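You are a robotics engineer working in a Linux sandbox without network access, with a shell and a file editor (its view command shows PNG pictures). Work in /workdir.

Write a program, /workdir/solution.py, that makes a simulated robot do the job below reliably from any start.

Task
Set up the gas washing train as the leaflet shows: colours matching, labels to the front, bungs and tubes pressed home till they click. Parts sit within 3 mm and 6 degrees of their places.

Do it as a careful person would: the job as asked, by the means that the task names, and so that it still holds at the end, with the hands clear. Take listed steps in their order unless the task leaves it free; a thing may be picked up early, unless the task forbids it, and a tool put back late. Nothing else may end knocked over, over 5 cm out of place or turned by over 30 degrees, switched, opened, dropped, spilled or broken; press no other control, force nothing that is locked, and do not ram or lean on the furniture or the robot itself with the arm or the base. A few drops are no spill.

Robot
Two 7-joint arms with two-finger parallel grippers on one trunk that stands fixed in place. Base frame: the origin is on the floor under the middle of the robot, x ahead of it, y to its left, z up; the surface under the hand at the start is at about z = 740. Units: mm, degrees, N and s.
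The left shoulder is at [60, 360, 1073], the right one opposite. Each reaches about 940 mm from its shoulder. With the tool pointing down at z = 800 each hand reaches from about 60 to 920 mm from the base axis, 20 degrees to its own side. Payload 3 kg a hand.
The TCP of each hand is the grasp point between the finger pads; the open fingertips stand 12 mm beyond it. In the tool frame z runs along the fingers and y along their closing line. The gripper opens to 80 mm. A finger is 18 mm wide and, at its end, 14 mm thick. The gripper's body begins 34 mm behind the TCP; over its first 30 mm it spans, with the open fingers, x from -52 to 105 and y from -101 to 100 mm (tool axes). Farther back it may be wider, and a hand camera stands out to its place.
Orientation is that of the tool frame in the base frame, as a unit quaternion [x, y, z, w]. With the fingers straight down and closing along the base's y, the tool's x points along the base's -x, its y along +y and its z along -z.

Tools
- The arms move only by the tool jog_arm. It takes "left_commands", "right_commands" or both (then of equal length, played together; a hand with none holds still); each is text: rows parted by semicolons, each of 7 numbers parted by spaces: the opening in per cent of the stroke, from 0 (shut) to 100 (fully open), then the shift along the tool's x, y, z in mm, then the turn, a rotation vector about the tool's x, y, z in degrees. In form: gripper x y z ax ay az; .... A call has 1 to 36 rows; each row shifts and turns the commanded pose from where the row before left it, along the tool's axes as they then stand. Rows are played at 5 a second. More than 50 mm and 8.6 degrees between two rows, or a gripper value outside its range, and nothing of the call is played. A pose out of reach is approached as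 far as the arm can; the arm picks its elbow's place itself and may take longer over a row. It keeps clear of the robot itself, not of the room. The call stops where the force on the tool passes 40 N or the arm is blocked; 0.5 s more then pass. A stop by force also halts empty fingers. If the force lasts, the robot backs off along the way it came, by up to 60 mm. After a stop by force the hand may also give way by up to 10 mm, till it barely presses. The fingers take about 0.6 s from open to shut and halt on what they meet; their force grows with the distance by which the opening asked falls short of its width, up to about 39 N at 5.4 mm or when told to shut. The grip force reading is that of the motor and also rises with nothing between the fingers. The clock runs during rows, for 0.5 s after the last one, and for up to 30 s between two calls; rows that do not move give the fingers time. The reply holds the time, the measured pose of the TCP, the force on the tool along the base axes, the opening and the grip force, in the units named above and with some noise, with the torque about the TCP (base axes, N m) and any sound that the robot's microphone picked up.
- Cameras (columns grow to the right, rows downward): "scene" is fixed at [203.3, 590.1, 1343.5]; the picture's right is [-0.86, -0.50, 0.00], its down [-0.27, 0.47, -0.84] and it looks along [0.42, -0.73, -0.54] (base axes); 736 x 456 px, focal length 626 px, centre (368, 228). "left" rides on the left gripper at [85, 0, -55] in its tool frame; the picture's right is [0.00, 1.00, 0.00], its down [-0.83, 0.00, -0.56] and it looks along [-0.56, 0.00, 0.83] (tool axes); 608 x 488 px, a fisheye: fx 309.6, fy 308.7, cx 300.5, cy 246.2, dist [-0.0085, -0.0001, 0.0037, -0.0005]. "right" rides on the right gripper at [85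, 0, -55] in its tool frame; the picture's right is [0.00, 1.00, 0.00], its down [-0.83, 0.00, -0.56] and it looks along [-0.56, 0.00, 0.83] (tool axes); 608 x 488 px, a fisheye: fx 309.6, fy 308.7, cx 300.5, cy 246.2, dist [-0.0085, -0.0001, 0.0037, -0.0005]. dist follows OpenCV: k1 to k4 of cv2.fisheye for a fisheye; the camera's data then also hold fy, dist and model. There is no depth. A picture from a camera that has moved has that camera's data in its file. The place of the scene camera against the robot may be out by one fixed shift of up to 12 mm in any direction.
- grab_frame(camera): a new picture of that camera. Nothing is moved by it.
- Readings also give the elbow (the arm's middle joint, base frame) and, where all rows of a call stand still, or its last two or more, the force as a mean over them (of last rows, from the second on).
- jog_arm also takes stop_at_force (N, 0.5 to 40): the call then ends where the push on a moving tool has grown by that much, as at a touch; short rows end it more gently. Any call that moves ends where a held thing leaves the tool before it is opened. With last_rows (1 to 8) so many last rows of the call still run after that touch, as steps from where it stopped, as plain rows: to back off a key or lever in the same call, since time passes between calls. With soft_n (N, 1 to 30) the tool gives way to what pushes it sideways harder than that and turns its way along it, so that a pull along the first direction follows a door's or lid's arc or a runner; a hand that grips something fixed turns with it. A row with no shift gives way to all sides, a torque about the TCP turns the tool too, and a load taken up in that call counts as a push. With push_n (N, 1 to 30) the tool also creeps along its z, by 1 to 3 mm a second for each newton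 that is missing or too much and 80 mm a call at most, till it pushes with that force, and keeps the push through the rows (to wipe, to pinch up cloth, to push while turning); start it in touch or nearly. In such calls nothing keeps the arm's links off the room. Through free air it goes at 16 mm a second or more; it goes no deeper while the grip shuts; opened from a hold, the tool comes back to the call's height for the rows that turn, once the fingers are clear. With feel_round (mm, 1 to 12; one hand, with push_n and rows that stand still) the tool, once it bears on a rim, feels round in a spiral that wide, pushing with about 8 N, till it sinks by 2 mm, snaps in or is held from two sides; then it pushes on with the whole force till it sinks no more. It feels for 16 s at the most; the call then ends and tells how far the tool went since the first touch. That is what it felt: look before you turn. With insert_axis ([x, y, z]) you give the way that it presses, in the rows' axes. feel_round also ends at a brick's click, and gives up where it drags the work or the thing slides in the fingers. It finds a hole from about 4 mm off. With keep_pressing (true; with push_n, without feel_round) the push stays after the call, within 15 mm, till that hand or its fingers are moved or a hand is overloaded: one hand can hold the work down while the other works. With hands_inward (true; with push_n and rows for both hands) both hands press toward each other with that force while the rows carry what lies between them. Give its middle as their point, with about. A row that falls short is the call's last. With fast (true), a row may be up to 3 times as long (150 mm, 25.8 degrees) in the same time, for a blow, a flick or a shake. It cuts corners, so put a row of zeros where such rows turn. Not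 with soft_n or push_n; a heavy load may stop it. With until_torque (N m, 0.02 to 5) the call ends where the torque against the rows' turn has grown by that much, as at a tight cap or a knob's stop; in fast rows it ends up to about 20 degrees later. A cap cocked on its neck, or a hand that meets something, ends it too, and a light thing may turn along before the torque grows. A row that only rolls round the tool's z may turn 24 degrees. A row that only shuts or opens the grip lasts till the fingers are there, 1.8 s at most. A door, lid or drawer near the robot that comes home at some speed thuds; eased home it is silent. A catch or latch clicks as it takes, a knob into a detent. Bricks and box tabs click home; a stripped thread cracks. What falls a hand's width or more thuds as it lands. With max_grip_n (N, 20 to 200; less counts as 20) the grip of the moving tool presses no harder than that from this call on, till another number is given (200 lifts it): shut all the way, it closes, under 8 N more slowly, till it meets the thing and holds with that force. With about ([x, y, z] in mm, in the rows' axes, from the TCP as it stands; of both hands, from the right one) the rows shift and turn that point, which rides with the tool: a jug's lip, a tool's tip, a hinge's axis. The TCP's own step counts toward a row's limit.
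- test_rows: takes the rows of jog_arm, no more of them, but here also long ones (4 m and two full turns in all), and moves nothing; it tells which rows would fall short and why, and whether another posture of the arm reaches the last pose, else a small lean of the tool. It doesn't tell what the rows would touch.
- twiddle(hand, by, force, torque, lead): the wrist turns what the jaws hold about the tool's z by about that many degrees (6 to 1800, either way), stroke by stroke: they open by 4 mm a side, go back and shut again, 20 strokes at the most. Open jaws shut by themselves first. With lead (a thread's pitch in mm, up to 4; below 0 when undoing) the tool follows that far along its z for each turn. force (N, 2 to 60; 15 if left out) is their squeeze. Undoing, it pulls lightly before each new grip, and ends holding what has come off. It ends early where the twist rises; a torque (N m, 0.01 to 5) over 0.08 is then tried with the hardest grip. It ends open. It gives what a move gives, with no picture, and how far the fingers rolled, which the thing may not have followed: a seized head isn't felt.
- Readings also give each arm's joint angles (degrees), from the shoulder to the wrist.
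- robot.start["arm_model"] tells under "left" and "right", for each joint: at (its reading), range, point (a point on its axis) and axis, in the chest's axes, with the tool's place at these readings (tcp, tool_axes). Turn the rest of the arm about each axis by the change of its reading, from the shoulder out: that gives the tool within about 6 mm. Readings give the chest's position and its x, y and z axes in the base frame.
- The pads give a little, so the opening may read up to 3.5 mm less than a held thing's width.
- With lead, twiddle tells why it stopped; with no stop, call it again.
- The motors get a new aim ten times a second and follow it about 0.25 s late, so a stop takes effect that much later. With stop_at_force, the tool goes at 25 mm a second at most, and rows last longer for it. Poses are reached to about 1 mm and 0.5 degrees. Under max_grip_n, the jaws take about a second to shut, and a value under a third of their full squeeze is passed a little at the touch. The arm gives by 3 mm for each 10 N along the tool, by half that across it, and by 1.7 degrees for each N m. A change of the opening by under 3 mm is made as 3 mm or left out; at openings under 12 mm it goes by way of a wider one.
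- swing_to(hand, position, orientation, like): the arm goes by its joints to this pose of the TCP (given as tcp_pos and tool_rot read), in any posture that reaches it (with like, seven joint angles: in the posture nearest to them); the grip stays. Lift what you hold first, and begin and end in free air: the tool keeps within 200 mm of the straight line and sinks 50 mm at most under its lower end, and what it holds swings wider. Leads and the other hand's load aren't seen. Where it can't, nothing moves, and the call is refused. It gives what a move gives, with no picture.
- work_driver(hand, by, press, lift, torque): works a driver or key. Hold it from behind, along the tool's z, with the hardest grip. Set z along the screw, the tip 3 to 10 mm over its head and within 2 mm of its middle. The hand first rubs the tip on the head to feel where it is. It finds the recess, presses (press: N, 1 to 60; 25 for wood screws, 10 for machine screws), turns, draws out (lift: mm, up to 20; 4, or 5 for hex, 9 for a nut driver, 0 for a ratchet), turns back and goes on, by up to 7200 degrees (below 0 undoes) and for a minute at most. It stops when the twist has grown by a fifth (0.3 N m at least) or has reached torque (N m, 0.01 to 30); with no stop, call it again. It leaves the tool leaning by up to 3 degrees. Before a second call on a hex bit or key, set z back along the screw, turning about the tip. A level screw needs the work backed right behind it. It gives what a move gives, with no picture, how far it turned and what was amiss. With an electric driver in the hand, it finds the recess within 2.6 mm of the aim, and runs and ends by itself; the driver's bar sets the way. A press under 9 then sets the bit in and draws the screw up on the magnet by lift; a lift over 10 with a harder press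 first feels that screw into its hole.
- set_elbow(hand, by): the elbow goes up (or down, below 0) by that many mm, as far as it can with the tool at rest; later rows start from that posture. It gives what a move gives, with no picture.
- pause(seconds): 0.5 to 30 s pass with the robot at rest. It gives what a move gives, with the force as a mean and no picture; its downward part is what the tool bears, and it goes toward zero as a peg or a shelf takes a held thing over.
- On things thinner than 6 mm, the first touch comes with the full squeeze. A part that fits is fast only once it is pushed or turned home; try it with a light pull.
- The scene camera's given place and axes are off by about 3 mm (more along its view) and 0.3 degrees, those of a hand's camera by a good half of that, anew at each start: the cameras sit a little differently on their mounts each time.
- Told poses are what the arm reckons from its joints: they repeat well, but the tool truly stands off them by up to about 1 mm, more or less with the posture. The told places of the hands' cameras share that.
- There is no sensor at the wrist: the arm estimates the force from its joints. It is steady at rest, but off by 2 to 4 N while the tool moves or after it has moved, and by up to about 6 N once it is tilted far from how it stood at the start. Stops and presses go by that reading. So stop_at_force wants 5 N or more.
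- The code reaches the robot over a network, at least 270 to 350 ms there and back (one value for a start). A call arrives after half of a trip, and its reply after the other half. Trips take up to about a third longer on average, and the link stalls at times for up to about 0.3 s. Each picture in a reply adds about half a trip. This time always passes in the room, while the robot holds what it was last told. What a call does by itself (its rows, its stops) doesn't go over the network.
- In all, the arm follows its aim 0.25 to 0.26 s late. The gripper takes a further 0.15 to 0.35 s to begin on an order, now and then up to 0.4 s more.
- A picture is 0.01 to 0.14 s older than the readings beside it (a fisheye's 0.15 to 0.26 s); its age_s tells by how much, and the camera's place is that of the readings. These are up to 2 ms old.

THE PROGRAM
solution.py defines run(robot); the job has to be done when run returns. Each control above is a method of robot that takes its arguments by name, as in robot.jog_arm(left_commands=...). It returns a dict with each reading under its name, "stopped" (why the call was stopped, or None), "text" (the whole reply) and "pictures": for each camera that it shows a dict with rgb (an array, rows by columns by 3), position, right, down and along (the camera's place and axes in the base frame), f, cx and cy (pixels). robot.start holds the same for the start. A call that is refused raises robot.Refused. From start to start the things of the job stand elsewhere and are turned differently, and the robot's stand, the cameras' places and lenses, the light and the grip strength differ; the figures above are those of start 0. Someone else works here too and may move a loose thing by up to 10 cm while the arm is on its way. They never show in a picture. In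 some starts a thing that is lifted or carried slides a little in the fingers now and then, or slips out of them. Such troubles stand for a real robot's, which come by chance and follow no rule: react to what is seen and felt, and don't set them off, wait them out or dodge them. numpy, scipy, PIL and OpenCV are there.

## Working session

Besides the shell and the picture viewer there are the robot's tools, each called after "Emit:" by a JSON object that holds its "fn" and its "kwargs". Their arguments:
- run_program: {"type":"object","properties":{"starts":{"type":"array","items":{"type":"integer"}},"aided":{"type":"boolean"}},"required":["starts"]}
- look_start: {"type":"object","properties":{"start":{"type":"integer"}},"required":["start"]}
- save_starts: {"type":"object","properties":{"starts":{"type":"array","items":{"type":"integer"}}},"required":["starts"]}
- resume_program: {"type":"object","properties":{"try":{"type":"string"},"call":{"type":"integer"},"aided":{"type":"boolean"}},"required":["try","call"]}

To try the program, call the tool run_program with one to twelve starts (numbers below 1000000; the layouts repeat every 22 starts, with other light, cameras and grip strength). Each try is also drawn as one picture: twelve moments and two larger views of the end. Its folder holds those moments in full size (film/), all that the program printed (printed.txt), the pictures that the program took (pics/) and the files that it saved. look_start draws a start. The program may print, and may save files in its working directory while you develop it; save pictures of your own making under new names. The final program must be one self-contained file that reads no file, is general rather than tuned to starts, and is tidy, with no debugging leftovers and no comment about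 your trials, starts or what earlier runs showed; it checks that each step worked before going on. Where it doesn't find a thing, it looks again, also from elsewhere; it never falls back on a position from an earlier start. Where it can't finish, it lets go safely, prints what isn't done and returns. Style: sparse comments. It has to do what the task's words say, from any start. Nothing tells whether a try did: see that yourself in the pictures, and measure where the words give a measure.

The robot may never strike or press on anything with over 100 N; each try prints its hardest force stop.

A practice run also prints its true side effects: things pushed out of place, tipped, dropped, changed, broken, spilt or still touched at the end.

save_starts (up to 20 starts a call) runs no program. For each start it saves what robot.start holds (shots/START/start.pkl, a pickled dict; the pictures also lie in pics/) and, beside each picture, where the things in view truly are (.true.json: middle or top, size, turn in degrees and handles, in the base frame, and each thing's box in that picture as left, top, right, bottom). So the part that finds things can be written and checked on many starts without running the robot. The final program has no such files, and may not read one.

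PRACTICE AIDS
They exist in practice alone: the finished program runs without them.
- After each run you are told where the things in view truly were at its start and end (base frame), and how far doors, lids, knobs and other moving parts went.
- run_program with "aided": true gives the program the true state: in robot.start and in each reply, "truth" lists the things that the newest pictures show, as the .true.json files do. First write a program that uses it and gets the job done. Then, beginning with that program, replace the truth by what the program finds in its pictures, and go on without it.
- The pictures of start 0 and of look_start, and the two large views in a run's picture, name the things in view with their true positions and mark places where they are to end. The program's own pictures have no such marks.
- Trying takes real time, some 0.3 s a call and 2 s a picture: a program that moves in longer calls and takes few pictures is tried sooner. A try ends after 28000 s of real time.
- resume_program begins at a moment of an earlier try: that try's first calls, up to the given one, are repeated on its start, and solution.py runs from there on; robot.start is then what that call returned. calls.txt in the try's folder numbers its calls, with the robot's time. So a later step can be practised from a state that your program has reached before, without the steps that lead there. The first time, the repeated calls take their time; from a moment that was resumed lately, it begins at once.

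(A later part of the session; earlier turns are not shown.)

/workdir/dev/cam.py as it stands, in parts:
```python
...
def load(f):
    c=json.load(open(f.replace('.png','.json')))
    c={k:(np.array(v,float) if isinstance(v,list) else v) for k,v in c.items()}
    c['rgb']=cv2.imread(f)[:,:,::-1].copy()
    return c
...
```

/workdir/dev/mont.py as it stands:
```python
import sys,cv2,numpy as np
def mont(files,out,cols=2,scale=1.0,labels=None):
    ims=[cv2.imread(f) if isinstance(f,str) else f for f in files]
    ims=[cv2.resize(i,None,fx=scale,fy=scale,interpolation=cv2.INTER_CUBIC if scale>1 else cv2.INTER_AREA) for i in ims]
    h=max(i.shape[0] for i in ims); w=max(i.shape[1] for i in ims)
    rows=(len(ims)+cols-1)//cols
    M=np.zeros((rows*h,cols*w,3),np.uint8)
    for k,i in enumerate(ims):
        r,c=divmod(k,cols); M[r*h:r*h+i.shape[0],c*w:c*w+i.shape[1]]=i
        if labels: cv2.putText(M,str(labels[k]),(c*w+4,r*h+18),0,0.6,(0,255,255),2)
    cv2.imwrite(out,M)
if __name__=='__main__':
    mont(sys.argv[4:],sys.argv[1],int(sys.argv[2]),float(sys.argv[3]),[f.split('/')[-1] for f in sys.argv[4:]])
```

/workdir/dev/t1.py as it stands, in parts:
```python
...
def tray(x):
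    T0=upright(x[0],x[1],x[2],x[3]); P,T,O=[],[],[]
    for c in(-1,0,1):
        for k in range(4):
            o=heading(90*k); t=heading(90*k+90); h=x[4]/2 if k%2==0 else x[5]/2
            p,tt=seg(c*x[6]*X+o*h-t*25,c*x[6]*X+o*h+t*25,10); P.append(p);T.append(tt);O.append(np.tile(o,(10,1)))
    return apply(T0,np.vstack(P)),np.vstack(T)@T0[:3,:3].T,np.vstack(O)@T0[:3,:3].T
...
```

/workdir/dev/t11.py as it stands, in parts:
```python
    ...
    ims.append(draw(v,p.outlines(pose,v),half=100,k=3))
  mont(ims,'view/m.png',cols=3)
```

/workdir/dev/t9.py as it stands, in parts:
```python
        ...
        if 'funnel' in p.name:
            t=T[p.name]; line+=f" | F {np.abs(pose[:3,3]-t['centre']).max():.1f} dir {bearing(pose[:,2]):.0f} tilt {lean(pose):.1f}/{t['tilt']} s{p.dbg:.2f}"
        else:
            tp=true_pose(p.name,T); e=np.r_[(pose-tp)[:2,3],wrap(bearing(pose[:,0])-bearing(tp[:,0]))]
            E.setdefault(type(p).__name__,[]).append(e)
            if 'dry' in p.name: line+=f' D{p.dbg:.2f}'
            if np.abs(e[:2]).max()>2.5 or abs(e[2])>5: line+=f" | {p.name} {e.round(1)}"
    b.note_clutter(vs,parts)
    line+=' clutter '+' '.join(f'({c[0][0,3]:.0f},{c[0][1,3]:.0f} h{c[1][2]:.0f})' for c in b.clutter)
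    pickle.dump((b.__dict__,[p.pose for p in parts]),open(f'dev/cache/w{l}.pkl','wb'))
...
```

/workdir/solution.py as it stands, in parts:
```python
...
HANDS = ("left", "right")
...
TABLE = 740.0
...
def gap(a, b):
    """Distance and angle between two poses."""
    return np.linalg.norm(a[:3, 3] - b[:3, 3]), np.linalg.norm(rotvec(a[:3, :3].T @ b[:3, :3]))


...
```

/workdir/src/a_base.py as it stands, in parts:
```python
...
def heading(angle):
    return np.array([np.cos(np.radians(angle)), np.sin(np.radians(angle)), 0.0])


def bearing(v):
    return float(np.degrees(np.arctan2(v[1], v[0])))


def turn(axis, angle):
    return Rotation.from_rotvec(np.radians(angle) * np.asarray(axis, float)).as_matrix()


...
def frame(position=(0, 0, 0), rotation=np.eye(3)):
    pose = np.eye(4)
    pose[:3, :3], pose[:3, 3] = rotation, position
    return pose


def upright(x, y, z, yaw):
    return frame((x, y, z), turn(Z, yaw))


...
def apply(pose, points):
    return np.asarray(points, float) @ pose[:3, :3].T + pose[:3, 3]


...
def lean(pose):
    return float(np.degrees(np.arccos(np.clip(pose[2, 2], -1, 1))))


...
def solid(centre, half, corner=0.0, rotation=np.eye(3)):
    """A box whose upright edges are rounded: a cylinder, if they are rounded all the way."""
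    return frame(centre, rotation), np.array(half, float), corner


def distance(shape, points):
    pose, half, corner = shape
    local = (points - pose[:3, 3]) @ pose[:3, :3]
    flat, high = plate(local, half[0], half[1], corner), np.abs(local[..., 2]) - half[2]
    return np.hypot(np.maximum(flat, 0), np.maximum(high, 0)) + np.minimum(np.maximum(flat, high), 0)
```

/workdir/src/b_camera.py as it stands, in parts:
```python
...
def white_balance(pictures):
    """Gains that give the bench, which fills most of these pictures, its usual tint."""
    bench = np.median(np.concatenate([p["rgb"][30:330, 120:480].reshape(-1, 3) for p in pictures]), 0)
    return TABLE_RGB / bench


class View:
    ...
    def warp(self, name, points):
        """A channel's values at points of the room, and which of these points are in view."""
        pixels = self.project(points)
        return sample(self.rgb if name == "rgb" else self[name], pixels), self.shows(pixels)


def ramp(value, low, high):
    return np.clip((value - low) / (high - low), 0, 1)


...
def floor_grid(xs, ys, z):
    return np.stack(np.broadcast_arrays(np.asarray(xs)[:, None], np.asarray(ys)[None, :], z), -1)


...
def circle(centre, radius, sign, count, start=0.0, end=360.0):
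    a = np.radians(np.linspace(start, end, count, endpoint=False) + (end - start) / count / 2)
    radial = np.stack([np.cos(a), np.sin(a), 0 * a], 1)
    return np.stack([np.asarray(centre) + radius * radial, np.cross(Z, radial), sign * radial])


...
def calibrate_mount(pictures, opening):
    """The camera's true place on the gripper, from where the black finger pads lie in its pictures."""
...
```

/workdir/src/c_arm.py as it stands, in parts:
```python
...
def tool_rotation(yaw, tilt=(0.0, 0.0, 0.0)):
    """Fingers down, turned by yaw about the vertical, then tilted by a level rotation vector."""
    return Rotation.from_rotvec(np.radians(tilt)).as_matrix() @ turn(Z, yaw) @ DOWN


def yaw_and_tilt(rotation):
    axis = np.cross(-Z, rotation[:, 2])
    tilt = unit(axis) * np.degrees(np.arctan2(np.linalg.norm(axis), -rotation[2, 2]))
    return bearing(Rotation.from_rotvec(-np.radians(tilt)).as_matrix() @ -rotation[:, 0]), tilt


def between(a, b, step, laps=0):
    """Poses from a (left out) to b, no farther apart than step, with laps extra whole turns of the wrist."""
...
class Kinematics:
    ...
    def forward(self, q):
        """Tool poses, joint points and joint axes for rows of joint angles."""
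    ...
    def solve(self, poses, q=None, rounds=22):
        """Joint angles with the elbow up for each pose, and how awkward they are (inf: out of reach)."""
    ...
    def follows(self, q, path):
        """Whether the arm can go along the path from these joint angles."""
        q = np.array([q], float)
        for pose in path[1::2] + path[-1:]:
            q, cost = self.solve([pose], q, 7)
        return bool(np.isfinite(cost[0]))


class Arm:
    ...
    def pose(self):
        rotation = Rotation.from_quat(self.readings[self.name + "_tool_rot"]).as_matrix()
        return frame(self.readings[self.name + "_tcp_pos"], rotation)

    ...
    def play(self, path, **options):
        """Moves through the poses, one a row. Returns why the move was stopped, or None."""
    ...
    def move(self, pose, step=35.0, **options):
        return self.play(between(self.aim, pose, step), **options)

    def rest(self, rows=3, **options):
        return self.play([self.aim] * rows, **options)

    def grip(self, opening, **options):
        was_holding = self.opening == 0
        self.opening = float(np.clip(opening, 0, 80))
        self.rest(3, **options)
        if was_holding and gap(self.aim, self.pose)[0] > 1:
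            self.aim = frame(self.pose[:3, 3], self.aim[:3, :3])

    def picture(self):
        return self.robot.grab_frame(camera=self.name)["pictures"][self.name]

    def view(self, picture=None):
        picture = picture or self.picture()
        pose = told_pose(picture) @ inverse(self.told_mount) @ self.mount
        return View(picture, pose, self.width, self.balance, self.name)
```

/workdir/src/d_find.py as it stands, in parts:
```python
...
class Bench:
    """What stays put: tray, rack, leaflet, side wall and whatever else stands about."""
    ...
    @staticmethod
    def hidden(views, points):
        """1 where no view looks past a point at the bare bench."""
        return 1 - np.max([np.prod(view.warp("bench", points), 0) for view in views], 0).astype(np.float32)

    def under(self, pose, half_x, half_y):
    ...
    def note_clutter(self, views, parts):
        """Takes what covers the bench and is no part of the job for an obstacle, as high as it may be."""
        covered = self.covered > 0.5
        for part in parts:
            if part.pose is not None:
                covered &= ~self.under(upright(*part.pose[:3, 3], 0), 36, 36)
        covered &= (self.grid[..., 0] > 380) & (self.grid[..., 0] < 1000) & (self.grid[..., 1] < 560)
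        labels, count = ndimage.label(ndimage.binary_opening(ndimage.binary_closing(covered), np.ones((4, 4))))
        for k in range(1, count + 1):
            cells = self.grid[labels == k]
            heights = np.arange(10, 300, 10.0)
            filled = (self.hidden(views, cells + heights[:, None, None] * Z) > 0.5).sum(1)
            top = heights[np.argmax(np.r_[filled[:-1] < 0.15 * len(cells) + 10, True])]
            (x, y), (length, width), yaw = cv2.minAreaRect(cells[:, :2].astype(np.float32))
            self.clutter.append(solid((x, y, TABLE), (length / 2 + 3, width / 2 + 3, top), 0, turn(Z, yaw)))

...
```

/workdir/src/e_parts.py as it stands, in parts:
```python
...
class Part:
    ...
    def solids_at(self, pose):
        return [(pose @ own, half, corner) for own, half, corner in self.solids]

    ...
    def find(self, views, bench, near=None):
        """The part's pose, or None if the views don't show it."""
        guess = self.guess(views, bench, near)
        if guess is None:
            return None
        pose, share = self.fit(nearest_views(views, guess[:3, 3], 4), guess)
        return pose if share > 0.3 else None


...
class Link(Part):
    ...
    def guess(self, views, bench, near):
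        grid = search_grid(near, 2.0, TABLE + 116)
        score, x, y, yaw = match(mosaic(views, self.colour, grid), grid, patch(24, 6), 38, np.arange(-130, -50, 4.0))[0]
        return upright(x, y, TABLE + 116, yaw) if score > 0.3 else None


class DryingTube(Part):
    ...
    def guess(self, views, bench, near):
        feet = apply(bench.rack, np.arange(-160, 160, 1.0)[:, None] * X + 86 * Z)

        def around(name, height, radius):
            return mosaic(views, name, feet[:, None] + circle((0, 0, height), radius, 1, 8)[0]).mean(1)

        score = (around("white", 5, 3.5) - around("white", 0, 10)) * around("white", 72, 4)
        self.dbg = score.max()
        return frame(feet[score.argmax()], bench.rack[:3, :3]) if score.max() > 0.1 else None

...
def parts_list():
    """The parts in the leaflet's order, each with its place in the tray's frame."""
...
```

```bash
cd /workdir && python3 - <<'EOF'
s=open('/workdir/src/d_find.py').read()
s=s.replace('''    def hidden(views, points):
        """1 where no view looks past a point at the bare bench."""
        return 1 - np.max([np.prod(view.warp("bench", points), 0) for view in views], 0).astype(np.float32)
''','''    def hidden(views, points, grounds=("bench",)):
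        """1 where no view looks past a point at one of these grounds."""
        seen = [np.prod(view.warp(ground, points), 0) for view in views for ground in grounds]
        return 1 - np.max(seen, 0).astype(np.float32)
''')
s=s.replace('''            heights = np.arange(10, 300, 10.0)
            filled = (self.hidden(views, cells + heights[:, None, None] * Z) > 0.5).sum(1)
            top = heights[np.argmax(np.r_[filled[:-1] < 0.15 * len(cells) + 10, True])]
''','''            heights = np.arange(30, 160, 10.0)
            filled = (self.hidden(views, cells + heights[:, None, None] * Z, ("bench", "wood")) > 0.5).sum(1)
            top = heights[np.argmax(np.r_[filled[:-1] < 0.02 * len(cells) + 10, True])]
''')
open('/workdir/src/d_find.py','w').write(s)
s=open('/workdir/src/e_parts.py').read()
s=s.replace('''        return pose if share > 0.3 else None''','''        return pose if share > 0.3 else guess''')
s=s.replace('''        return upright(x, y, TABLE + 116, yaw) if score > 0.3 else None''','''        self.dbg = score
        return upright(x, y, TABLE + 116, yaw) if score > 0.3 else None''')
open('/workdir/src/e_parts.py','w').write(s)
s=open('/workdir/dev/t9.py').read()
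s=s.replace("""if 'dry' in p.name: line+=f' D{p.dbg:.2f}'""","""if 'link' in p.name: line+=f' L{p.dbg:.2f}'""").replace("""f'({c[0][0,3]:.0f},{c[0][1,3]:.0f} h{c[1][2]:.0f})'""","""f'{c[1][2]:.0f}'""").replace("""line+=f" | F {np.abs(pose[:3,3]-t['centre']).max():.1f} dir {bearing(pose[:,2]):.0f} tilt {lean(pose):.1f}/{t['tilt']} s{p.dbg:.2f}"
""","""pass
""")
open('/workdir/dev/t9.py','w').write(s)
EOF
cat > src/f_plan.py <<'EOF'


# ---------------------------------------------------------------- planning

BACK_OFF, HOVER = 25.0, 50.0


def cloud(xs, ys, zs, margin):
    """Points of the hand, each with the room that it wants round it."""
    return np.array([(*point, margin) for point in itertools.product(xs, ys, zs)], float)


def hand_points(opening):
    """The hand in its tool frame, as groups of points; the first two groups are the fingers."""
    fingers = [np.vstack([cloud((-9, -3, 3, 9), opening / 2 + np.array(ys), (z,), 1.5)
                          for z, ys in ((12, (2, 8, 14)), (6, (0, 14)), (0, (0, 14)), (-6, (0, 15)), (-13, (8, 19)),
                                        (-20, (12, 24)), (-27, (12, 27)), (-33, (6, 27)))]) * (1, side, 1, 1)
               for side in (1, -1)]
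    body = [np.vstack([cloud((-24, -12, 0, 12, 24), ys, (-34,), 6), cloud((-31, 31), ys, (-45, -62, -82, -105), 6)])
            for ys in np.linspace(-96, 96, 18).reshape(3, 6)]
    ends = [cloud((-22, -8, 8, 22), (y,), (-37, -50, -70, -90, -105), 6) for y in (-101, 101)]
    camera = [cloud((74, 85, 97, 108), (-13, 0, 13), (-48, -66, -84), 6), cloud((45, 60), (-8, 8), (-75, -95), 6),
              cloud((-52, -42), (-16, 0, 16), (-44, -62, -80), 6)]
    wrist = [np.array([(*(48 * heading(a) - z * Z), 10) for a in range(0, 360, 30) for z in (120, 150, 185, 220)]),
             cloud((-30, 0, 30), (70, 90), (-112, -150), 8)]
    return fingers + body + ends + camera + wrist


def part_points(part, pose):
    groups = []
    for frame_, half, corner in part.solids_at(pose):
        rim = [(0, 0, 0)] if half[0] < 10 else [np.clip(40 * heading(a), -half, half) if corner < half[0]
                                                else half[0] * heading(a) for a in range(0, 360, 45)]
        points = [np.add(p, z * Z) for p in rim for z in np.linspace(-half[2], half[2], 2 + int(half[2] / 5))]
        groups.append(np.c_[apply(frame_, points), np.full(len(points), 1.5 + half[0] * (half[0] < 10))])
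    return groups


def clearance(solids, poses, groups, most=30.0):
    """For each tool pose, how much room the points have to spare from the solids and the bench."""
    poses = np.asarray(poses)
    spare = np.full(len(poses), most)
    for group in groups:
        points = group[:, :3] @ poses[:, :3, :3].transpose(0, 2, 1) + poses[:, None, :3, 3]
        spare = np.minimum(spare, (points[..., 2] - TABLE - group[:, 3]).min(1))
        middles = points.mean(1)
        radius = np.linalg.norm(points[0] - middles[0], axis=1).max() + group[0, 3]
        for shape in solids:
            near = np.flatnonzero((distance(shape, middles) - radius < spare) & (spare > -8))
            if len(near):
                spare[near] = np.minimum(spare[near], (distance(shape, points[near]) - group[:, 3]).min(1))
    return spare


def raised(poses, height):
    poses = np.array(poses)
    poses[..., 2, 3] += height
    return poses


def backed(poses, length=BACK_OFF):
    return np.asarray(poses) @ frame((0, 0, -length))


def above(poses):
    """Where the open hand waits before it takes hold, and where it goes after letting go."""
    return raised(backed(poses), HOVER)


class Planner:
    def __init__(self, arms, bench, parts):
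        self.arms, self.bench, self.parts = arms, bench, parts
        self.fixed = bench.solids()

    def solids(self, arm, *without):
        """All that the arm has to keep clear of."""
        shapes = list(self.fixed)
        for part in self.parts:
            if part.pose is not None and part not in without:
                shapes += part.solids_at(part.pose)
        for other in self.arms:
            if other is not arm:
                shapes.append(solid(other.pose[:3, 3] + 200 * Z, (110, 110, 215)))
        return shapes

    def arm_cost(self, arm, poses, solids):
        """How awkward the poses are for the arm; inf where it can't reach them or its links would hit something."""
        if not len(poses):
            return np.zeros(0)
        q, cost = arm.kinematics.solve(poses)
        joints = arm.kinematics.forward(q)[1]
        links = np.stack([joints[:, 3], (joints[:, 3] + joints[:, 4]) / 2, joints[:, 4]], 1)
        spare = np.min([distance(shape, links).min(1) for shape in solids] + [links[..., 2].min(1) - TABLE], 0)
        return np.where(spare > 70, cost + 2 * ramp(spare, 130, 70), np.inf)

    def station_cost(self, arm, part, part_poses, grasps, widths, slack, lift):
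        """The cost of taking or leaving the part at these poses with these grasps; inf where it can't be done."""
        solids, tools = self.solids(arm, part), part_poses @ grasps
        spare = np.full(len(tools), -1.0)
        for width in set(widths):
            rows, hand = np.flatnonzero(widths == width), hand_points(width + slack)
            spare[rows] = 30
            for poses in (tools, backed(tools, BACK_OFF / 2), backed(tools), raised(backed(tools), HOVER / 2),
                          above(tools), raised(tools, lift / 3), raised(tools, lift * 2 / 3), raised(tools, lift)):
                rows = rows[spare[rows] > 0]
                if len(rows):
                    spare[rows] = np.minimum(spare[rows], clearance(solids, poses[rows], hand))
        cost = np.where(spare > 0, 4 * ramp(spare, 10, 0) ** 2, np.inf)
        for poses, weight in ((tools, 2.0), (above(tools), 0.5), (raised(tools, lift), 0.5)):
            rows = np.flatnonzero(np.isfinite(cost))
            cost[rows] += weight * self.arm_cost(arm, poses[rows], solids)
        return cost

    def options(self, part, start, goals, drop=0.0):
        """Ways to move the part from start to one of the goals, best first: (cost, arm, grasp, width, slack, goal)."""
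        grasps, widths, costs = (np.array(column) for column in zip(*part.grasps()))
        fits = clearance(part.solids_at(raised(np.eye(4), 2000)), raised(grasps, 2000), hand_points(0)[2:]) > -3
        grasps, widths, costs = grasps[fits], widths[fits], costs[fits]
        found = []
        for arm in self.arms:
            taking = {slack: self.station_cost(arm, part, start, grasps, widths, slack, part.entry + 15)
                      for slack in (16, 8)}
            slacks = np.where(taking[16] <= taking[8] + 1, 16, 8)
            taking = costs + np.minimum(taking[16], taking[8] + 1)
            rows = np.argsort(taking)[:min(np.isfinite(taking).sum(), 60)]
            if not len(rows):
                continue
            k, g = (a.ravel() for a in np.meshgrid(rows, np.arange(len(goals))))
            total = taking[k] + self.station_cost(arm, part, raised(goals, drop)[g], grasps[k], widths[k], 8, part.entry + 15)
            found += [(total[n], arm, grasps[k[n]], widths[k[n]], slacks[k[n]], goals[g[n]])
                      for n in np.flatnonzero(np.isfinite(total))]
        return sorted(found, key=lambda option: option[0])

    def route(self, arm, target, groups, *without):
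        """A clear path that the arm can follow to the target, as low as may be; None if there is none."""
        solids, start = self.solids(arm, *without), arm.aim
        wanted = min(12, clearance(solids, [start, target], groups).min() - 1)
        inland = frame((min(start[0, 3], target[0, 3], 640), (start[1, 3] + target[1, 3]) / 2, 0))
        for extra, detour in sorted(itertools.product((0, 20, 45, 75, 110, 150), (0, 1)), key=lambda c: c[0] + 70 * c[1]):
            top = max(start[2, 3], target[2, 3]) + extra
            first, last = raised(start, top - start[2, 3]), raised(target, top - target[2, 3])
            ends = (first, last) if not detour else [frame(inland[:3, 3] + top * Z, p[:3, :3]) for p in (first, last)]
            for laps in (0, -1, 1):
                legs = [(start, first, 0), (first, ends[0], 0), (*ends, laps), (ends[1], last, 0), (last, target, 0)]
                legs = [leg for leg in legs if leg[2] or sum(gap(*leg[:2])) > 0.01]
                path = [pose for a, b, n in legs for pose in between(a, b, 30, n)]
                fine = [pose for a, b, n in legs for pose in between(a, b, 12, n)]
                if not path or (clearance(solids, fine, groups).min() >= wanted and arm.kinematics.follows(arm.joints, path)):
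                    return path
        return None
EOF
cat > dev/t12.py <<'EOF'
import sys,time,pickle; sys.path.insert(0,'dev')
from sv import *
class FakeArm:
    def __init__(s,st,name):
        s.name=name; s.side=1 if name=='left' else -1
        s.kinematics=Kinematics(st['arm_model'][name],frame(st['chest position'],np.array(st['chest axes']).T))
        s.pose=s.aim=frame((370,s.side*340,1050),tool_rotation(0))
def world(l):
    st=pickle.load(open(f'shots/{l}/start.pkl','rb'))
    d,poses=pickle.load(open(f'dev/cache/w{l}.pkl','rb')); b=Bench.__new__(Bench); b.__dict__=d
    parts=parts_list()
    for p,q in zip(parts,poses): p.pose=q
    arms=[FakeArm(st,h) for h in HANDS]
    return Planner(arms,b,parts)
def desc(T):
    y,t=yaw_and_tilt(T[:3,:3]); return f'{y:.0f}/{np.linalg.norm(t):.0f}'
if __name__=='__main__':
  for l in map(int,sys.argv[1:]):
    P=world(l); line=f'{l:2d}'; t0=time.time()
    for p in P.parts:
        goal=P.bench.tray@p.place
        goals=np.array([goal@upright(0,0,0,a) for a in (range(0,360,15) if p.round else (0,))])
        o=P.options(p,p.pose,goals,20 if isinstance(p,Funnel) else 0)
        if o:
            c,arm,g,w,sl,G=o[0]; line+=f' {arm.name[0]}{c:.1f}'+(f'[{desc(p.pose@g)}>{desc(G@g)}]' if c>4 else '')
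        else: line+=f' **{p.name}**'
        p.pose=goal
    print(line,f't{time.time()-t0:.0f}',flush=True)
EOF
export OMP_NUM_THREADS=1 OPENBLAS_NUM_THREADS=1; python3 dev/t9.py $(seq 0 10) > /tmp/a.txt 2>&1 & python3 dev/t9.py $(seq 11 21) > /tmp/b.txt 2>&1; wait; cat /tmp/a.txt /tmp/b.txt | grep -v med
python3 dev/t12.py $(seq 0 10) > /tmp/a.txt 2>&1 & python3 dev/t12.py $(seq 11 21) > /tmp/b.txt 2>&1; wait; cat /tmp/a.txt /tmp/b.txt
```

```text
 0 | yellow bung [-1.2 -0.7 -5.1] L0.75 L0.82 clutter 100 150 150 150 50 t13
 1 L0.76 L0.82 clutter 150 150 150 150 t12
 2 L0.79 L0.78 clutter 150 70 150 t13
 3 L0.80 L0.80 clutter 150 150 30 50 150 t11
 4 L0.77 L0.79 clutter 100 60 150 150 t13
 5 L0.78 L0.84 clutter 110 50 50 t12
 6 L0.80 L0.81 clutter 150 150 50 150 t13
 7 L0.79 L0.85 clutter 100 50 150 50 t12
 8 L0.78 L0.81 clutter 90 150 150 150 t11
 9 L0.78 | blue link tube [-0.7 -2.6 -1.6] L0.74 clutter 150 60 50 t13
10 | red bottle [-0.8  0.2  9.2] L0.78 L0.85 clutter 100 60 150 50 t12
11 L0.79 L0.84 clutter 100 150 150 150 t13
12 | yellow bottle [-0.6 -0.9  6.9] L0.84 L0.83 clutter 100 150 150 50 t13
13 | yellow bottle [-1.5 -0.9 10.6] L0.82 L0.85 clutter 150 60 150 50 t12
14 L0.80 L0.81 clutter 150 150 150 150 30 t12
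15 L0.83 L0.85 clutter 90 150 30 150 50 t12
16 L0.81 L0.82 clutter 150 150 150 50 t13
17 L0.79 L0.82 clutter 150 150 50 150 t12
18 L0.85 L0.80 | drying tube [-0.3  3.7  0.2] clutter 150 60 150 50 40 t12
19 L0.79 L0.88 clutter 110 150 150 150 150 t11
20 L0.79 L0.82 clutter 150 150 150 50 t13
21 | red bottle [-0.7 -0.2  5.1] | yellow bottle [ 1.1 -1.1  5.7] L0.83 L0.80 clutter 150 150 50 150 t13
 0 l0.2 l1.0 r1.0 l1.7 r1.5 r3.6 r1.7 r0.0 **thistle funnel** l1.0 t10
 1 **red bottle** l1.4 l5.8[-32/0>0/0] l4.0 r1.5 r1.9 r1.9 r0.0 **thistle funnel** l0.0 t11
 2 r2.1 l2.7 l3.3 l1.7 r1.5 r1.8 l5.9[96/21>88/21] r4.8[101/33>94/33] **thistle funnel** l1.0 t11
 3 r0.0 l1.0 l1.0 l1.5 r1.5 l1.6 l2.1 l2.1 l6.3[72/5>60/90] l0.0 t13
 4 r0.0 l4.9[107/0>0/0] l1.0 l1.6 r1.5 l2.1 r1.8 r0.0 **thistle funnel** l0.0 t13
 5 r1.1 r1.0 l1.0 l1.5 r1.5 r1.5 l6.4[-78/30>-90/30] r3.7 **thistle funnel** l1.0 t8
 6 l0.0 l4.2[-58/0>-180/0] l1.0 l1.9 r1.5 l1.8 l3.7 r1.4 **thistle funnel** l1.0 t10
 7 r1.0 l3.2 l4.2[61/0>-180/0] l1.7 r1.5 l1.9 r1.4 r0.0 r8.7[96/5>165/90] l0.0 t11
 8 **red bottle** l3.2 l1.5 l1.6 r1.5 r1.9 r1.2 r0.0 **thistle funnel** l0.0 t9
 9 r3.1 l1.0 r1.0 l1.8 r1.5 r1.8 l5.3[81/21>88/21] r4.3[90/33>94/33] **thistle funnel** l1.0 t8
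10 r0.0 l3.2 l1.2 l1.6 r1.5 r1.7 r1.4 r0.0 **thistle funnel** l0.0 t10
11 r0.0 r1.0 l1.0 l1.8 r1.8 r1.5 r1.4 r0.0 **thistle funnel** l0.0 t12
12 r0.0 l1.8 r8.7[149/45>-0/45] l1.6 r1.5 r1.6 l2.1 r0.0 **thistle funnel** l0.0 t12
13 r0.0 l3.2 r3.2 l1.7 r1.5 r1.5 r0.0 r0.0 r11.2[85/4>-180/90] l0.0 t12
14 r0.0 l3.5 r1.2 l1.6 r1.5 r1.8 l2.1 r0.0 r9.4[67/5>-180/90] l0.0 t14
15 r1.0 l3.3 l5.7[97/30>-90/30] l1.5 r1.5 r1.7 r1.4 r0.0 **thistle funnel** l0.0 t12
16 l0.0 **blue bottle** l1.0 **red bung** r1.5 r3.2 l2.1 r0.0 **thistle funnel** l0.0 t11
17 r0.0 l12.3[-56/45>-180/45] r1.0 l1.5 r1.9 r1.8 l2.1 r0.0 **thistle funnel** l0.0 t9
18 r0.0 l4.0 l1.0 l2.4 r1.7 r1.7 l2.1 r0.0 l7.2[-98/4>-105/90] l0.0 t10
19 r1.0 l1.0 r4.3[-12/0>180/0] l1.7 r1.7 r1.6 r0.0 r0.0 l7.6[-88/6>-120/90] l0.0 t11
20 r0.0 l2.2 **yellow bottle** l1.5 r1.7 r1.5 l2.1 r0.0 **thistle funnel** l0.0 t9
21 r0.0 l1.0 l2.2 l1.5 r1.5 r1.7 l2.1 r1.4 r7.9[11/8>-165/78] l0.0 t9
```

```bash
cd /workdir && cat > dev/t13.py <<'EOF'
import sys,time,pickle; sys.path.insert(0,'dev')
from t12 import *
def topmap(P,l,s=0.62):
    xs=np.arange(1080,380,-1/s); ys=np.arange(430,-480,-1/s); im=np.full((len(xs),len(ys),3),255,np.uint8)
    for z in range(742,1000,8):
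        g=floor_grid(xs,ys,z)
        for sh in P.fixed: im[distance(sh,g)<0]=max(40,220-(z-740)*0.8)
        for p in P.parts:
            for sh in p.solids_at(p.pose): im[distance(sh,g)<1.5]={'red':(0,0,255),'blue':(255,80,0),'yellow':(0,200,255),'white':(0,160,0)}[p.colour]
    for p in P.parts[:3]:
        a=apply(p.pose,(0,-32,0)); cv2.circle(im,(int((430-a[1])*s),int((1080-a[0])*s)),4,(0,0,0),-1)
    for x in range(400,1100,100): cv2.putText(im,str(x),(0,int((1080-x)*s)),0,0.4,(0,0,0))
    for y in range(-400,500,200): cv2.putText(im,str(y),(int((430-y)*s),len(xs)-3),0,0.4,(0,0,0))
    return im
if __name__=='__main__':
    L=list(map(int,sys.argv[1:]))
    mont([topmap(world(l),l) for l in L],'view/m.png',cols=3,labels=L)
EOF
python3 dev/t13.py 1 8 16 20 17 12 0 2 4
```

```text
(no output)
```

View /workdir/view/m.png

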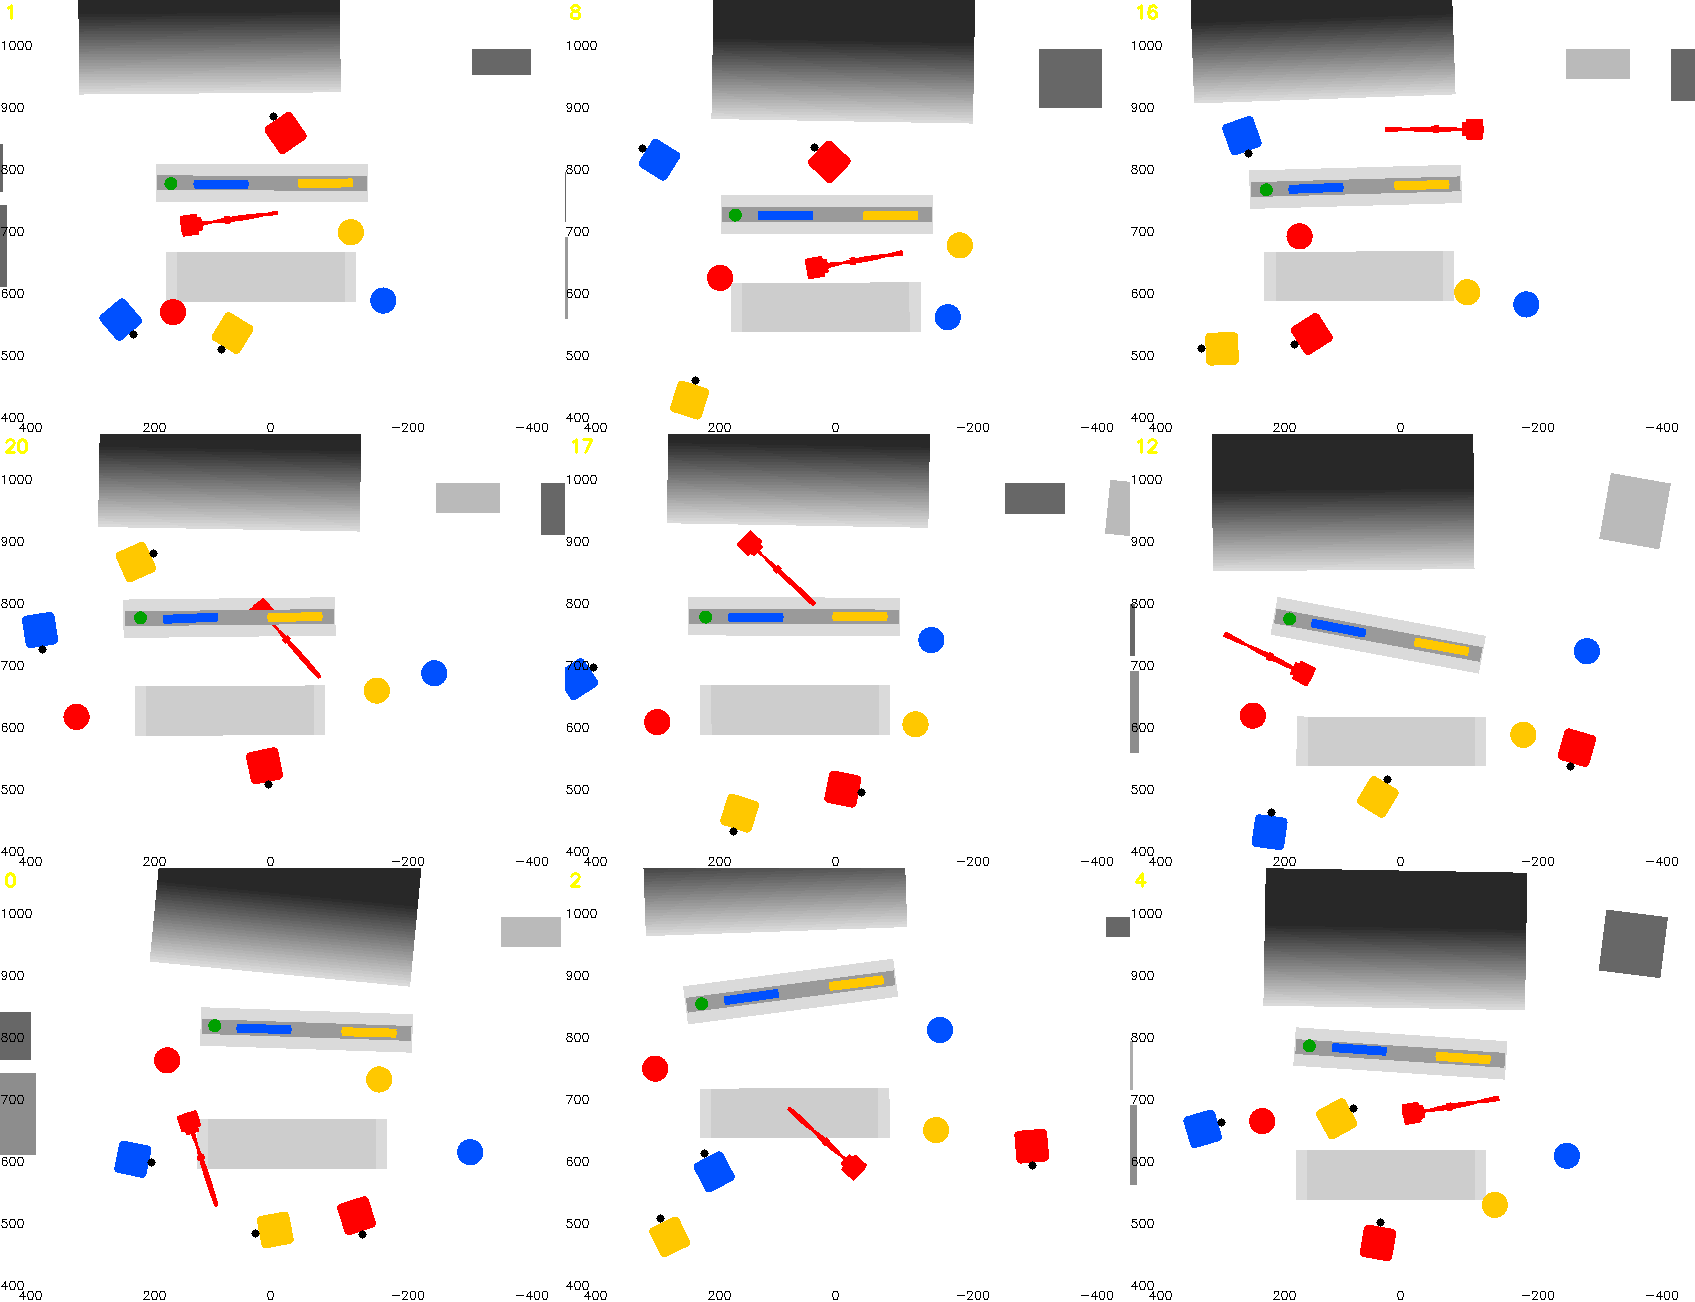

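```bash
cd /workdir && cat > dev/t14.py <<'EOF'
import sys,time,pickle; sys.path.insert(0,'dev')
from t12 import *
def stemg(hs,pitches,rolls,depths):
    for h,roll,pitch,flip,d in itertools.product(hs,rolls,pitches,(1,-1),depths):
        R=turn(Z,roll)@turn(Y,pitch)@np.array([flip*Z,-flip*Y,X]).T
        yield frame(h*Z-d*R[:,2],R),(h,roll,pitch,flip,d)
def bulbg(skews,pitches,rolls,depths):
    for sk,roll,pitch,flip,d in itertools.product(skews,rolls,pitches,(1,-1),depths):
        R=turn(X,sk)@turn(Z,roll)@turn(Y,pitch)@np.array([flip*Z,-flip*Y,X]).T
        yield frame(62*Z-d*R[:,2],R),(sk,roll,pitch,flip,d)
if __name__=='__main__':
  for l in map(int,sys.argv[1:]):
    P=world(l); f=P.parts[8]; line=f'{l:2d}'
    P.fixed=P.fixed[:8]
    for p in P.parts[:6]: p.pose=None
    fam={'stem':(stemg((20,30),(-25,-12,0,12),(-10,0,10),(3,6)),6),
         'anystem':(stemg((-65,-45,-25,-12,20,30),range(-60,61,10),(-20,-10,0,10,20),(3,6,8)),6),
         'bulb0':(bulbg((0,),range(-60,61,10),(-20,-10,0,10,20),(3,7)),31),
         'bulb30':(bulbg((-30,30),range(-60,61,10),(-20,-10,0,10,20),(3,7)),31),
         'bulb50':(bulbg((-50,50),range(-60,61,10),(-20,-10,0,10,20),(3,7)),31),
         'cage':(bulbg((90,),range(-60,61,10),(-20,-10,0,10,20),(17,)),31)}
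    for n,(g,w) in fam.items():
        g,par=zip(*g); g=np.array(g)
        ok=clearance(f.solids_at(raised(np.eye(4),2000)),raised(g,2000),hand_points(0)[2:])>-3
        g=g[ok]; par=[p for p,o in zip(par,ok) if o]
        c=np.min([P.station_cost(a,f,f.pose,g,np.full(len(g),w),8,30) for a in P.arms],0)
        line+=f' | {n} {np.isfinite(c).sum()}'+(f' {par[c.argmin()]}' if np.isfinite(c.min()) and n!='stem' and 'stem 0' in line else '')
    print(line,flush=True)
EOF
export OMP_NUM_THREADS=1 OPENBLAS_NUM_THREADS=1; python3 dev/t14.py $(seq 0 10) > /tmp/a.txt 2>&1 & python3 dev/t14.py $(seq 11 21) > /tmp/b.txt 2>&1; wait; cat /tmp/a.txt /tmp/b.txt; python3 dev/t13.py 5 6 9 10 11 15 3 7 13
```

```text
 0 | stem 0 | anystem 21 (-45, 0, 0, 1, 8) | bulb0 0 | bulb30 53 (-30, 0, 20, 1, 7) | bulb50 57 (-50, 0, 0, -1, 7) | cage 59 (90, 0, 0, 1, 17)
 1 | stem 0 | anystem 0 | bulb0 0 | bulb30 0 | bulb50 4 (-50, 0, 30, 1, 7) | cage 12 (90, 0, -20, -1, 17)
 2 | stem 41 | anystem 256 | bulb0 74 | bulb30 157 | bulb50 148 | cage 76
 3 | stem 36 | anystem 126 | bulb0 48 | bulb30 100 | bulb50 98 | cage 64
 4 | stem 0 | anystem 0 | bulb0 0 | bulb30 3 (-30, 0, 30, -1, 7) | bulb50 17 (-50, 0, 10, 1, 7) | cage 29 (90, -10, 10, -1, 17)
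 5 | stem 0 | anystem 0 | bulb0 0 | bulb30 0 | bulb50 13 (-50, 0, 0, -1, 7) | cage 27 (90, -10, -10, 1, 17)
 6 | stem 60 | anystem 178 | bulb0 22 | bulb30 45 | bulb50 48 | cage 33
 7 | stem 19 | anystem 76 | bulb0 43 | bulb30 78 | bulb50 68 | cage 50
 8 | stem 0 | anystem 0 | bulb0 0 | bulb30 0 | bulb50 1 (-50, 20, 20, 1, 7) | cage 22 (90, 0, 0, -1, 17)
 9 | stem 0 | anystem 0 | bulb0 4 (0, -10, 20, 1, 7) | bulb30 15 (-30, 0, 20, 1, 7) | bulb50 46 (-50, 0, 0, 1, 7) | cage 30 (90, 0, 10, -1, 17)
10 | stem 4 | anystem 14 | bulb0 0 | bulb30 0 | bulb50 16 | cage 34
11 | stem 0 | anystem 0 | bulb0 0 | bulb30 2 (-30, 0, 40, -1, 7) | bulb50 14 (-50, 0, 20, 1, 7) | cage 12 (90, 0, -20, -1, 17)
12 | stem 0 | anystem 0 | bulb0 0 | bulb30 0 | bulb50 7 (50, 0, 10, 1, 7) | cage 23 (90, -10, 20, 1, 17)
13 | stem 8 | anystem 25 | bulb0 17 | bulb30 26 | bulb50 27 | cage 47
14 | stem 21 | anystem 92 | bulb0 39 | bulb30 95 | bulb50 109 | cage 74
15 | stem 1 | anystem 18 | bulb0 1 | bulb30 32 | bulb50 51 | cage 44
16 | stem 0 | anystem 0 | bulb0 0 | bulb30 0 | bulb50 0 | cage 4 (90, -20, 20, 1, 17)
17 | stem 0 | anystem 0 | bulb0 0 | bulb30 0 | bulb50 0 | cage 0
18 | stem 17 | anystem 92 | bulb0 31 | bulb30 60 | bulb50 30 | cage 43
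19 | stem 17 | anystem 88 | bulb0 46 | bulb30 78 | bulb50 81 | cage 72
20 | stem 0 | anystem 1 (-45, 0, -20, -1, 8) | bulb0 0 | bulb30 0 | bulb50 0 | cage 0
21 | stem 32 | anystem 136 | bulb0 39 | bulb30 61 | bulb50 62 | cage 70
```

View /workdir/view/m.png

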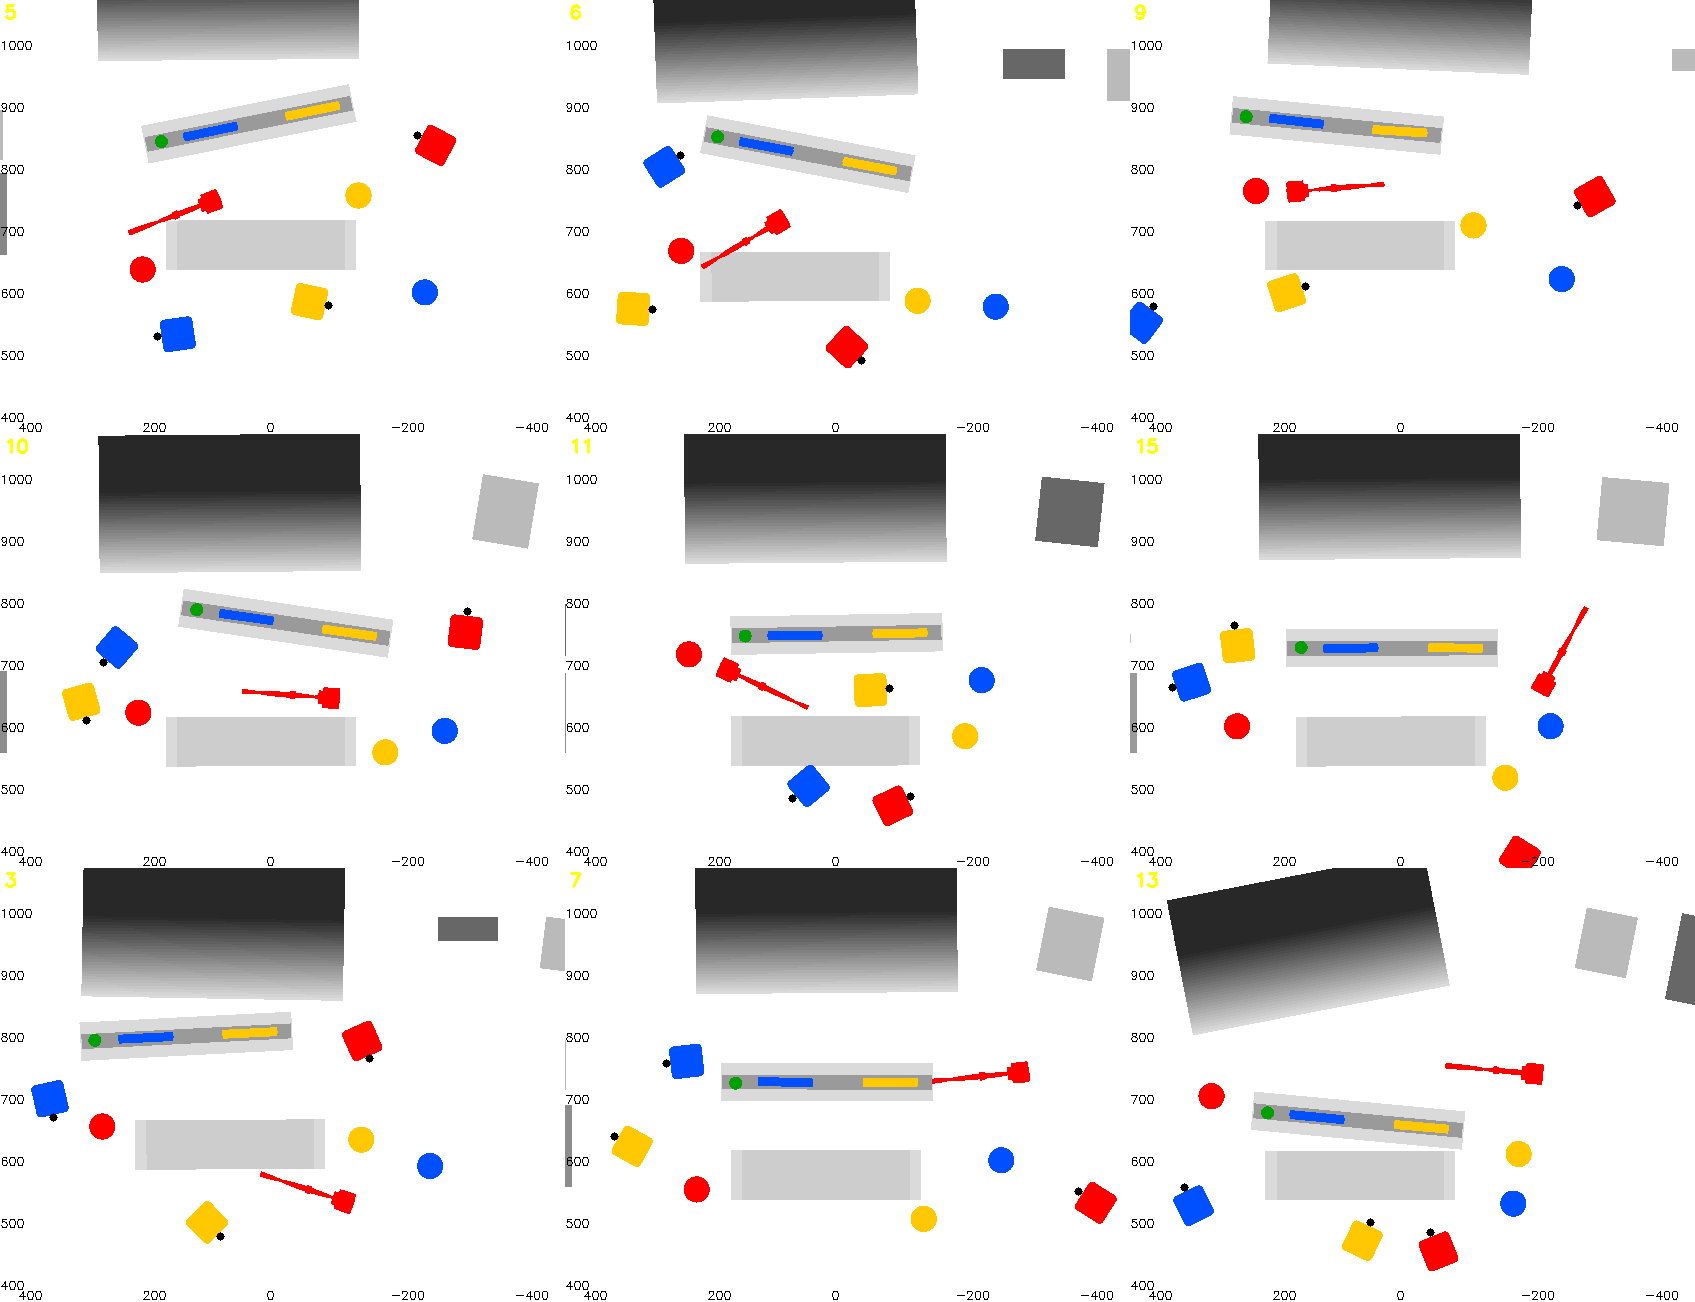

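```bash
cd /workdir
cat > src/g_job.py <<'EOF'


# ---------------------------------------------------------------- the job

SURVEY = ((480, 330, 0), (480, 90, 0), (660, 70, 0), (660, 330, 0), (790, 290, -80), (780, 110, -130), (600, 330, -125))


class Trouble(Exception):
    pass


class Job:
    def __init__(self, robot):
        readings = dict(robot.start)
        self.arms = [Arm(robot, name, readings) for name in HANDS]
        self.parts = parts_list()
        self.bench = self.planner = None

    @staticmethod
    def parked(arm):
        return frame((370, arm.side * 340, 1050), tool_rotation(0))

    def survey(self):
        """Takes pictures of the whole bench from high above it with both hands."""
        views = []
        for arm in self.arms:
            pictures = []
            for x, y, yaw in SURVEY:
                arm.move(frame((x, arm.side * y, 990), tool_rotation(arm.side * yaw)), 45)
                pictures.append(arm.picture())
            arm.move(frame((500, arm.side * 330, 1030), tool_rotation(0)), 45)
            arm.move(self.parked(arm), 45)
            if self.bench is None:
                arm.mount, arm.balance = calibrate_mount(pictures[:3], arm.width), white_balance(pictures[:2])
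            views += [arm.view(picture) for picture in pictures]
        return views

    def begin(self):
        for arm in self.arms:
            arm.opening = 80.0
            arm.move(self.parked(arm), 45)
        views = self.survey()
        self.bench = Bench(views)
        for part in self.parts:
            part.pose = part.find(views, self.bench)
        self.bench.note_clutter(views, self.parts)
        self.planner = Planner(self.arms, self.bench, self.parts)

    def travel(self, arm, target, groups=None, *without):
        path = self.planner.route(arm, target, groups or hand_points(arm.width), *without)
        if path is None:
            raise Trouble("no clear way")
        if arm.play(path) or gap(arm.pose, target)[0] > 5:
            raise Trouble("stopped on the way")
EOF
cat > dev/hook.py <<'EOF'


import pickle, json
class Proxy:
    def __init__(s, robot):
        s.r=robot; s.start=robot.start; s.n=0; s.truth={}; s.log=open('log.txt','w'); s.rec=[]
        for t in s.start.get('truth',[]): s.truth[t['name']]=t
    def __getattr__(s,name):
        f=getattr(s.r,name)
        def g(**k):
            r=f(**k); s.n+=1
            s.fresh=[t['name'] for t in r.get('truth',[])]
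            for t in r.get('truth',[]): s.truth[t['name']]=t
            h='left' if 'left_commands' in k or k.get('hand')=='left' else 'right'
            if name=='grab_frame': s.log.write(f"{s.n} pic {k['camera']}\n")
            else:
                o={a:b for a,b in k.items() if not a.endswith('commands')}
                s.log.write(f"{s.n} t{r.get('clock')} {name} {h} {o} p{r.get(h+'_tcp_pos')} w{r.get(h+'_width')} F{r.get(h+'_contact_force')} el{r.get(h+'_elbow')} q{[round(x) for x in r.get(h+'_joint angles',[])]} {r.get('stopped') or ''} {r.get('heard') or ''}\n")
            s.log.flush()
            s.rec.append({a:({c:{x:y for x,y in p.items() if x!='rgb'} for c,p in b.items()} if a=='pictures' else b) for a,b in r.items()})
            return r
        return g
    def say(s,*a):
        s.log.write('# '+' '.join(str(np.round(x,1).tolist()) if isinstance(x,(np.ndarray,float)) else str(x) for x in a)+'\n'); s.log.flush()
    def tr(s,n):
        t=s.truth.get(n); return f"{n}{'' if n in s.fresh else '(old)'} {t['centre']} yaw{t['yaw']} tilt{t['tilt']}" if t else None
    def close(s):
        st={a:b for a,b in s.start.items()}
        pickle.dump((st,s.rec),open('rec.pkl','wb'))
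EOF
cat > dev/e7.py <<'EOF'
def run(robot):
    R=Proxy(robot); job=Job(R); job.begin(); f=job.parts[8]; P=job.planner
    arm=job.arms[1]; N='thistle funnel'
    def look():
        vs=[]
        for dy in (-40,40):
            job.travel(arm,frame(f.pose[:3,3]+(35,dy,110),tool_rotation(0))); vs.append(arm.view())
        p=f.find(vs,job.bench,f.pose[:3,3])
        if p is not None: f.pose=p
        R.say('seen',f.pose[:3,3],bearing(f.pose[:,2]),lean(f.pose),R.tr(N))
    try:
        arm.grip(0); job.travel(arm,frame((480,-330,765),tool_rotation(0)))
        arm.move(frame((480,-330,745),tool_rotation(0)),1,stop_at_force=6); arm.rest(3); R.say('touch',arm.pose[:3,3],arm.force)
        arm.move(frame((480,-330,850),tool_rotation(0)))
        for sk,d,h in ((0,4,62),(50,4,62),(65,4,62),(90,13,62),(90,15,62)):
            arm.grip(52); look()
            best=None
            for s,flip in itertools.product((1,-1),(1,-1)):
                Rr=turn(X,s*sk)@np.array([flip*Z,-flip*Y,X]).T
                g=f.pose@frame(h*Z,Rr); g=frame(g[:3,3]+d*Z,tool_rotation(yaw_and_tilt(g[:3,:3])[0]))
                c=P.arm_cost(arm,np.array([g]),P.solids(arm,f))[0]-clearance(P.solids(arm,f),[g],hand_points(52)[2:])[0]/10
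                if best is None or c<best[0]: best=c,g
            g=best[1]
            job.travel(arm,raised(g,60),None,f); arm.move(g,5,stop_at_force=8); arm.picture(); R.say('skew',sk,'at',arm.pose[:3,3],R.tr(N))
            arm.grip(0); arm.rest(3); arm.picture(); R.say('closed',arm.width,arm.force,R.tr(N))
            arm.move(raised(arm.aim,25),8); arm.rest(5); arm.picture(); R.say('lifted',arm.width,R.tr(N))
            arm.move(raised(arm.aim,-25),5,stop_at_force=8); arm.grip(52); arm.picture(); R.say('down',R.tr(N))
            arm.move(raised(arm.aim,70))
        look()
    finally: R.close()
EOF
./build dev/hook.py dev/e7.py
```

```text
1131 solution.py
```

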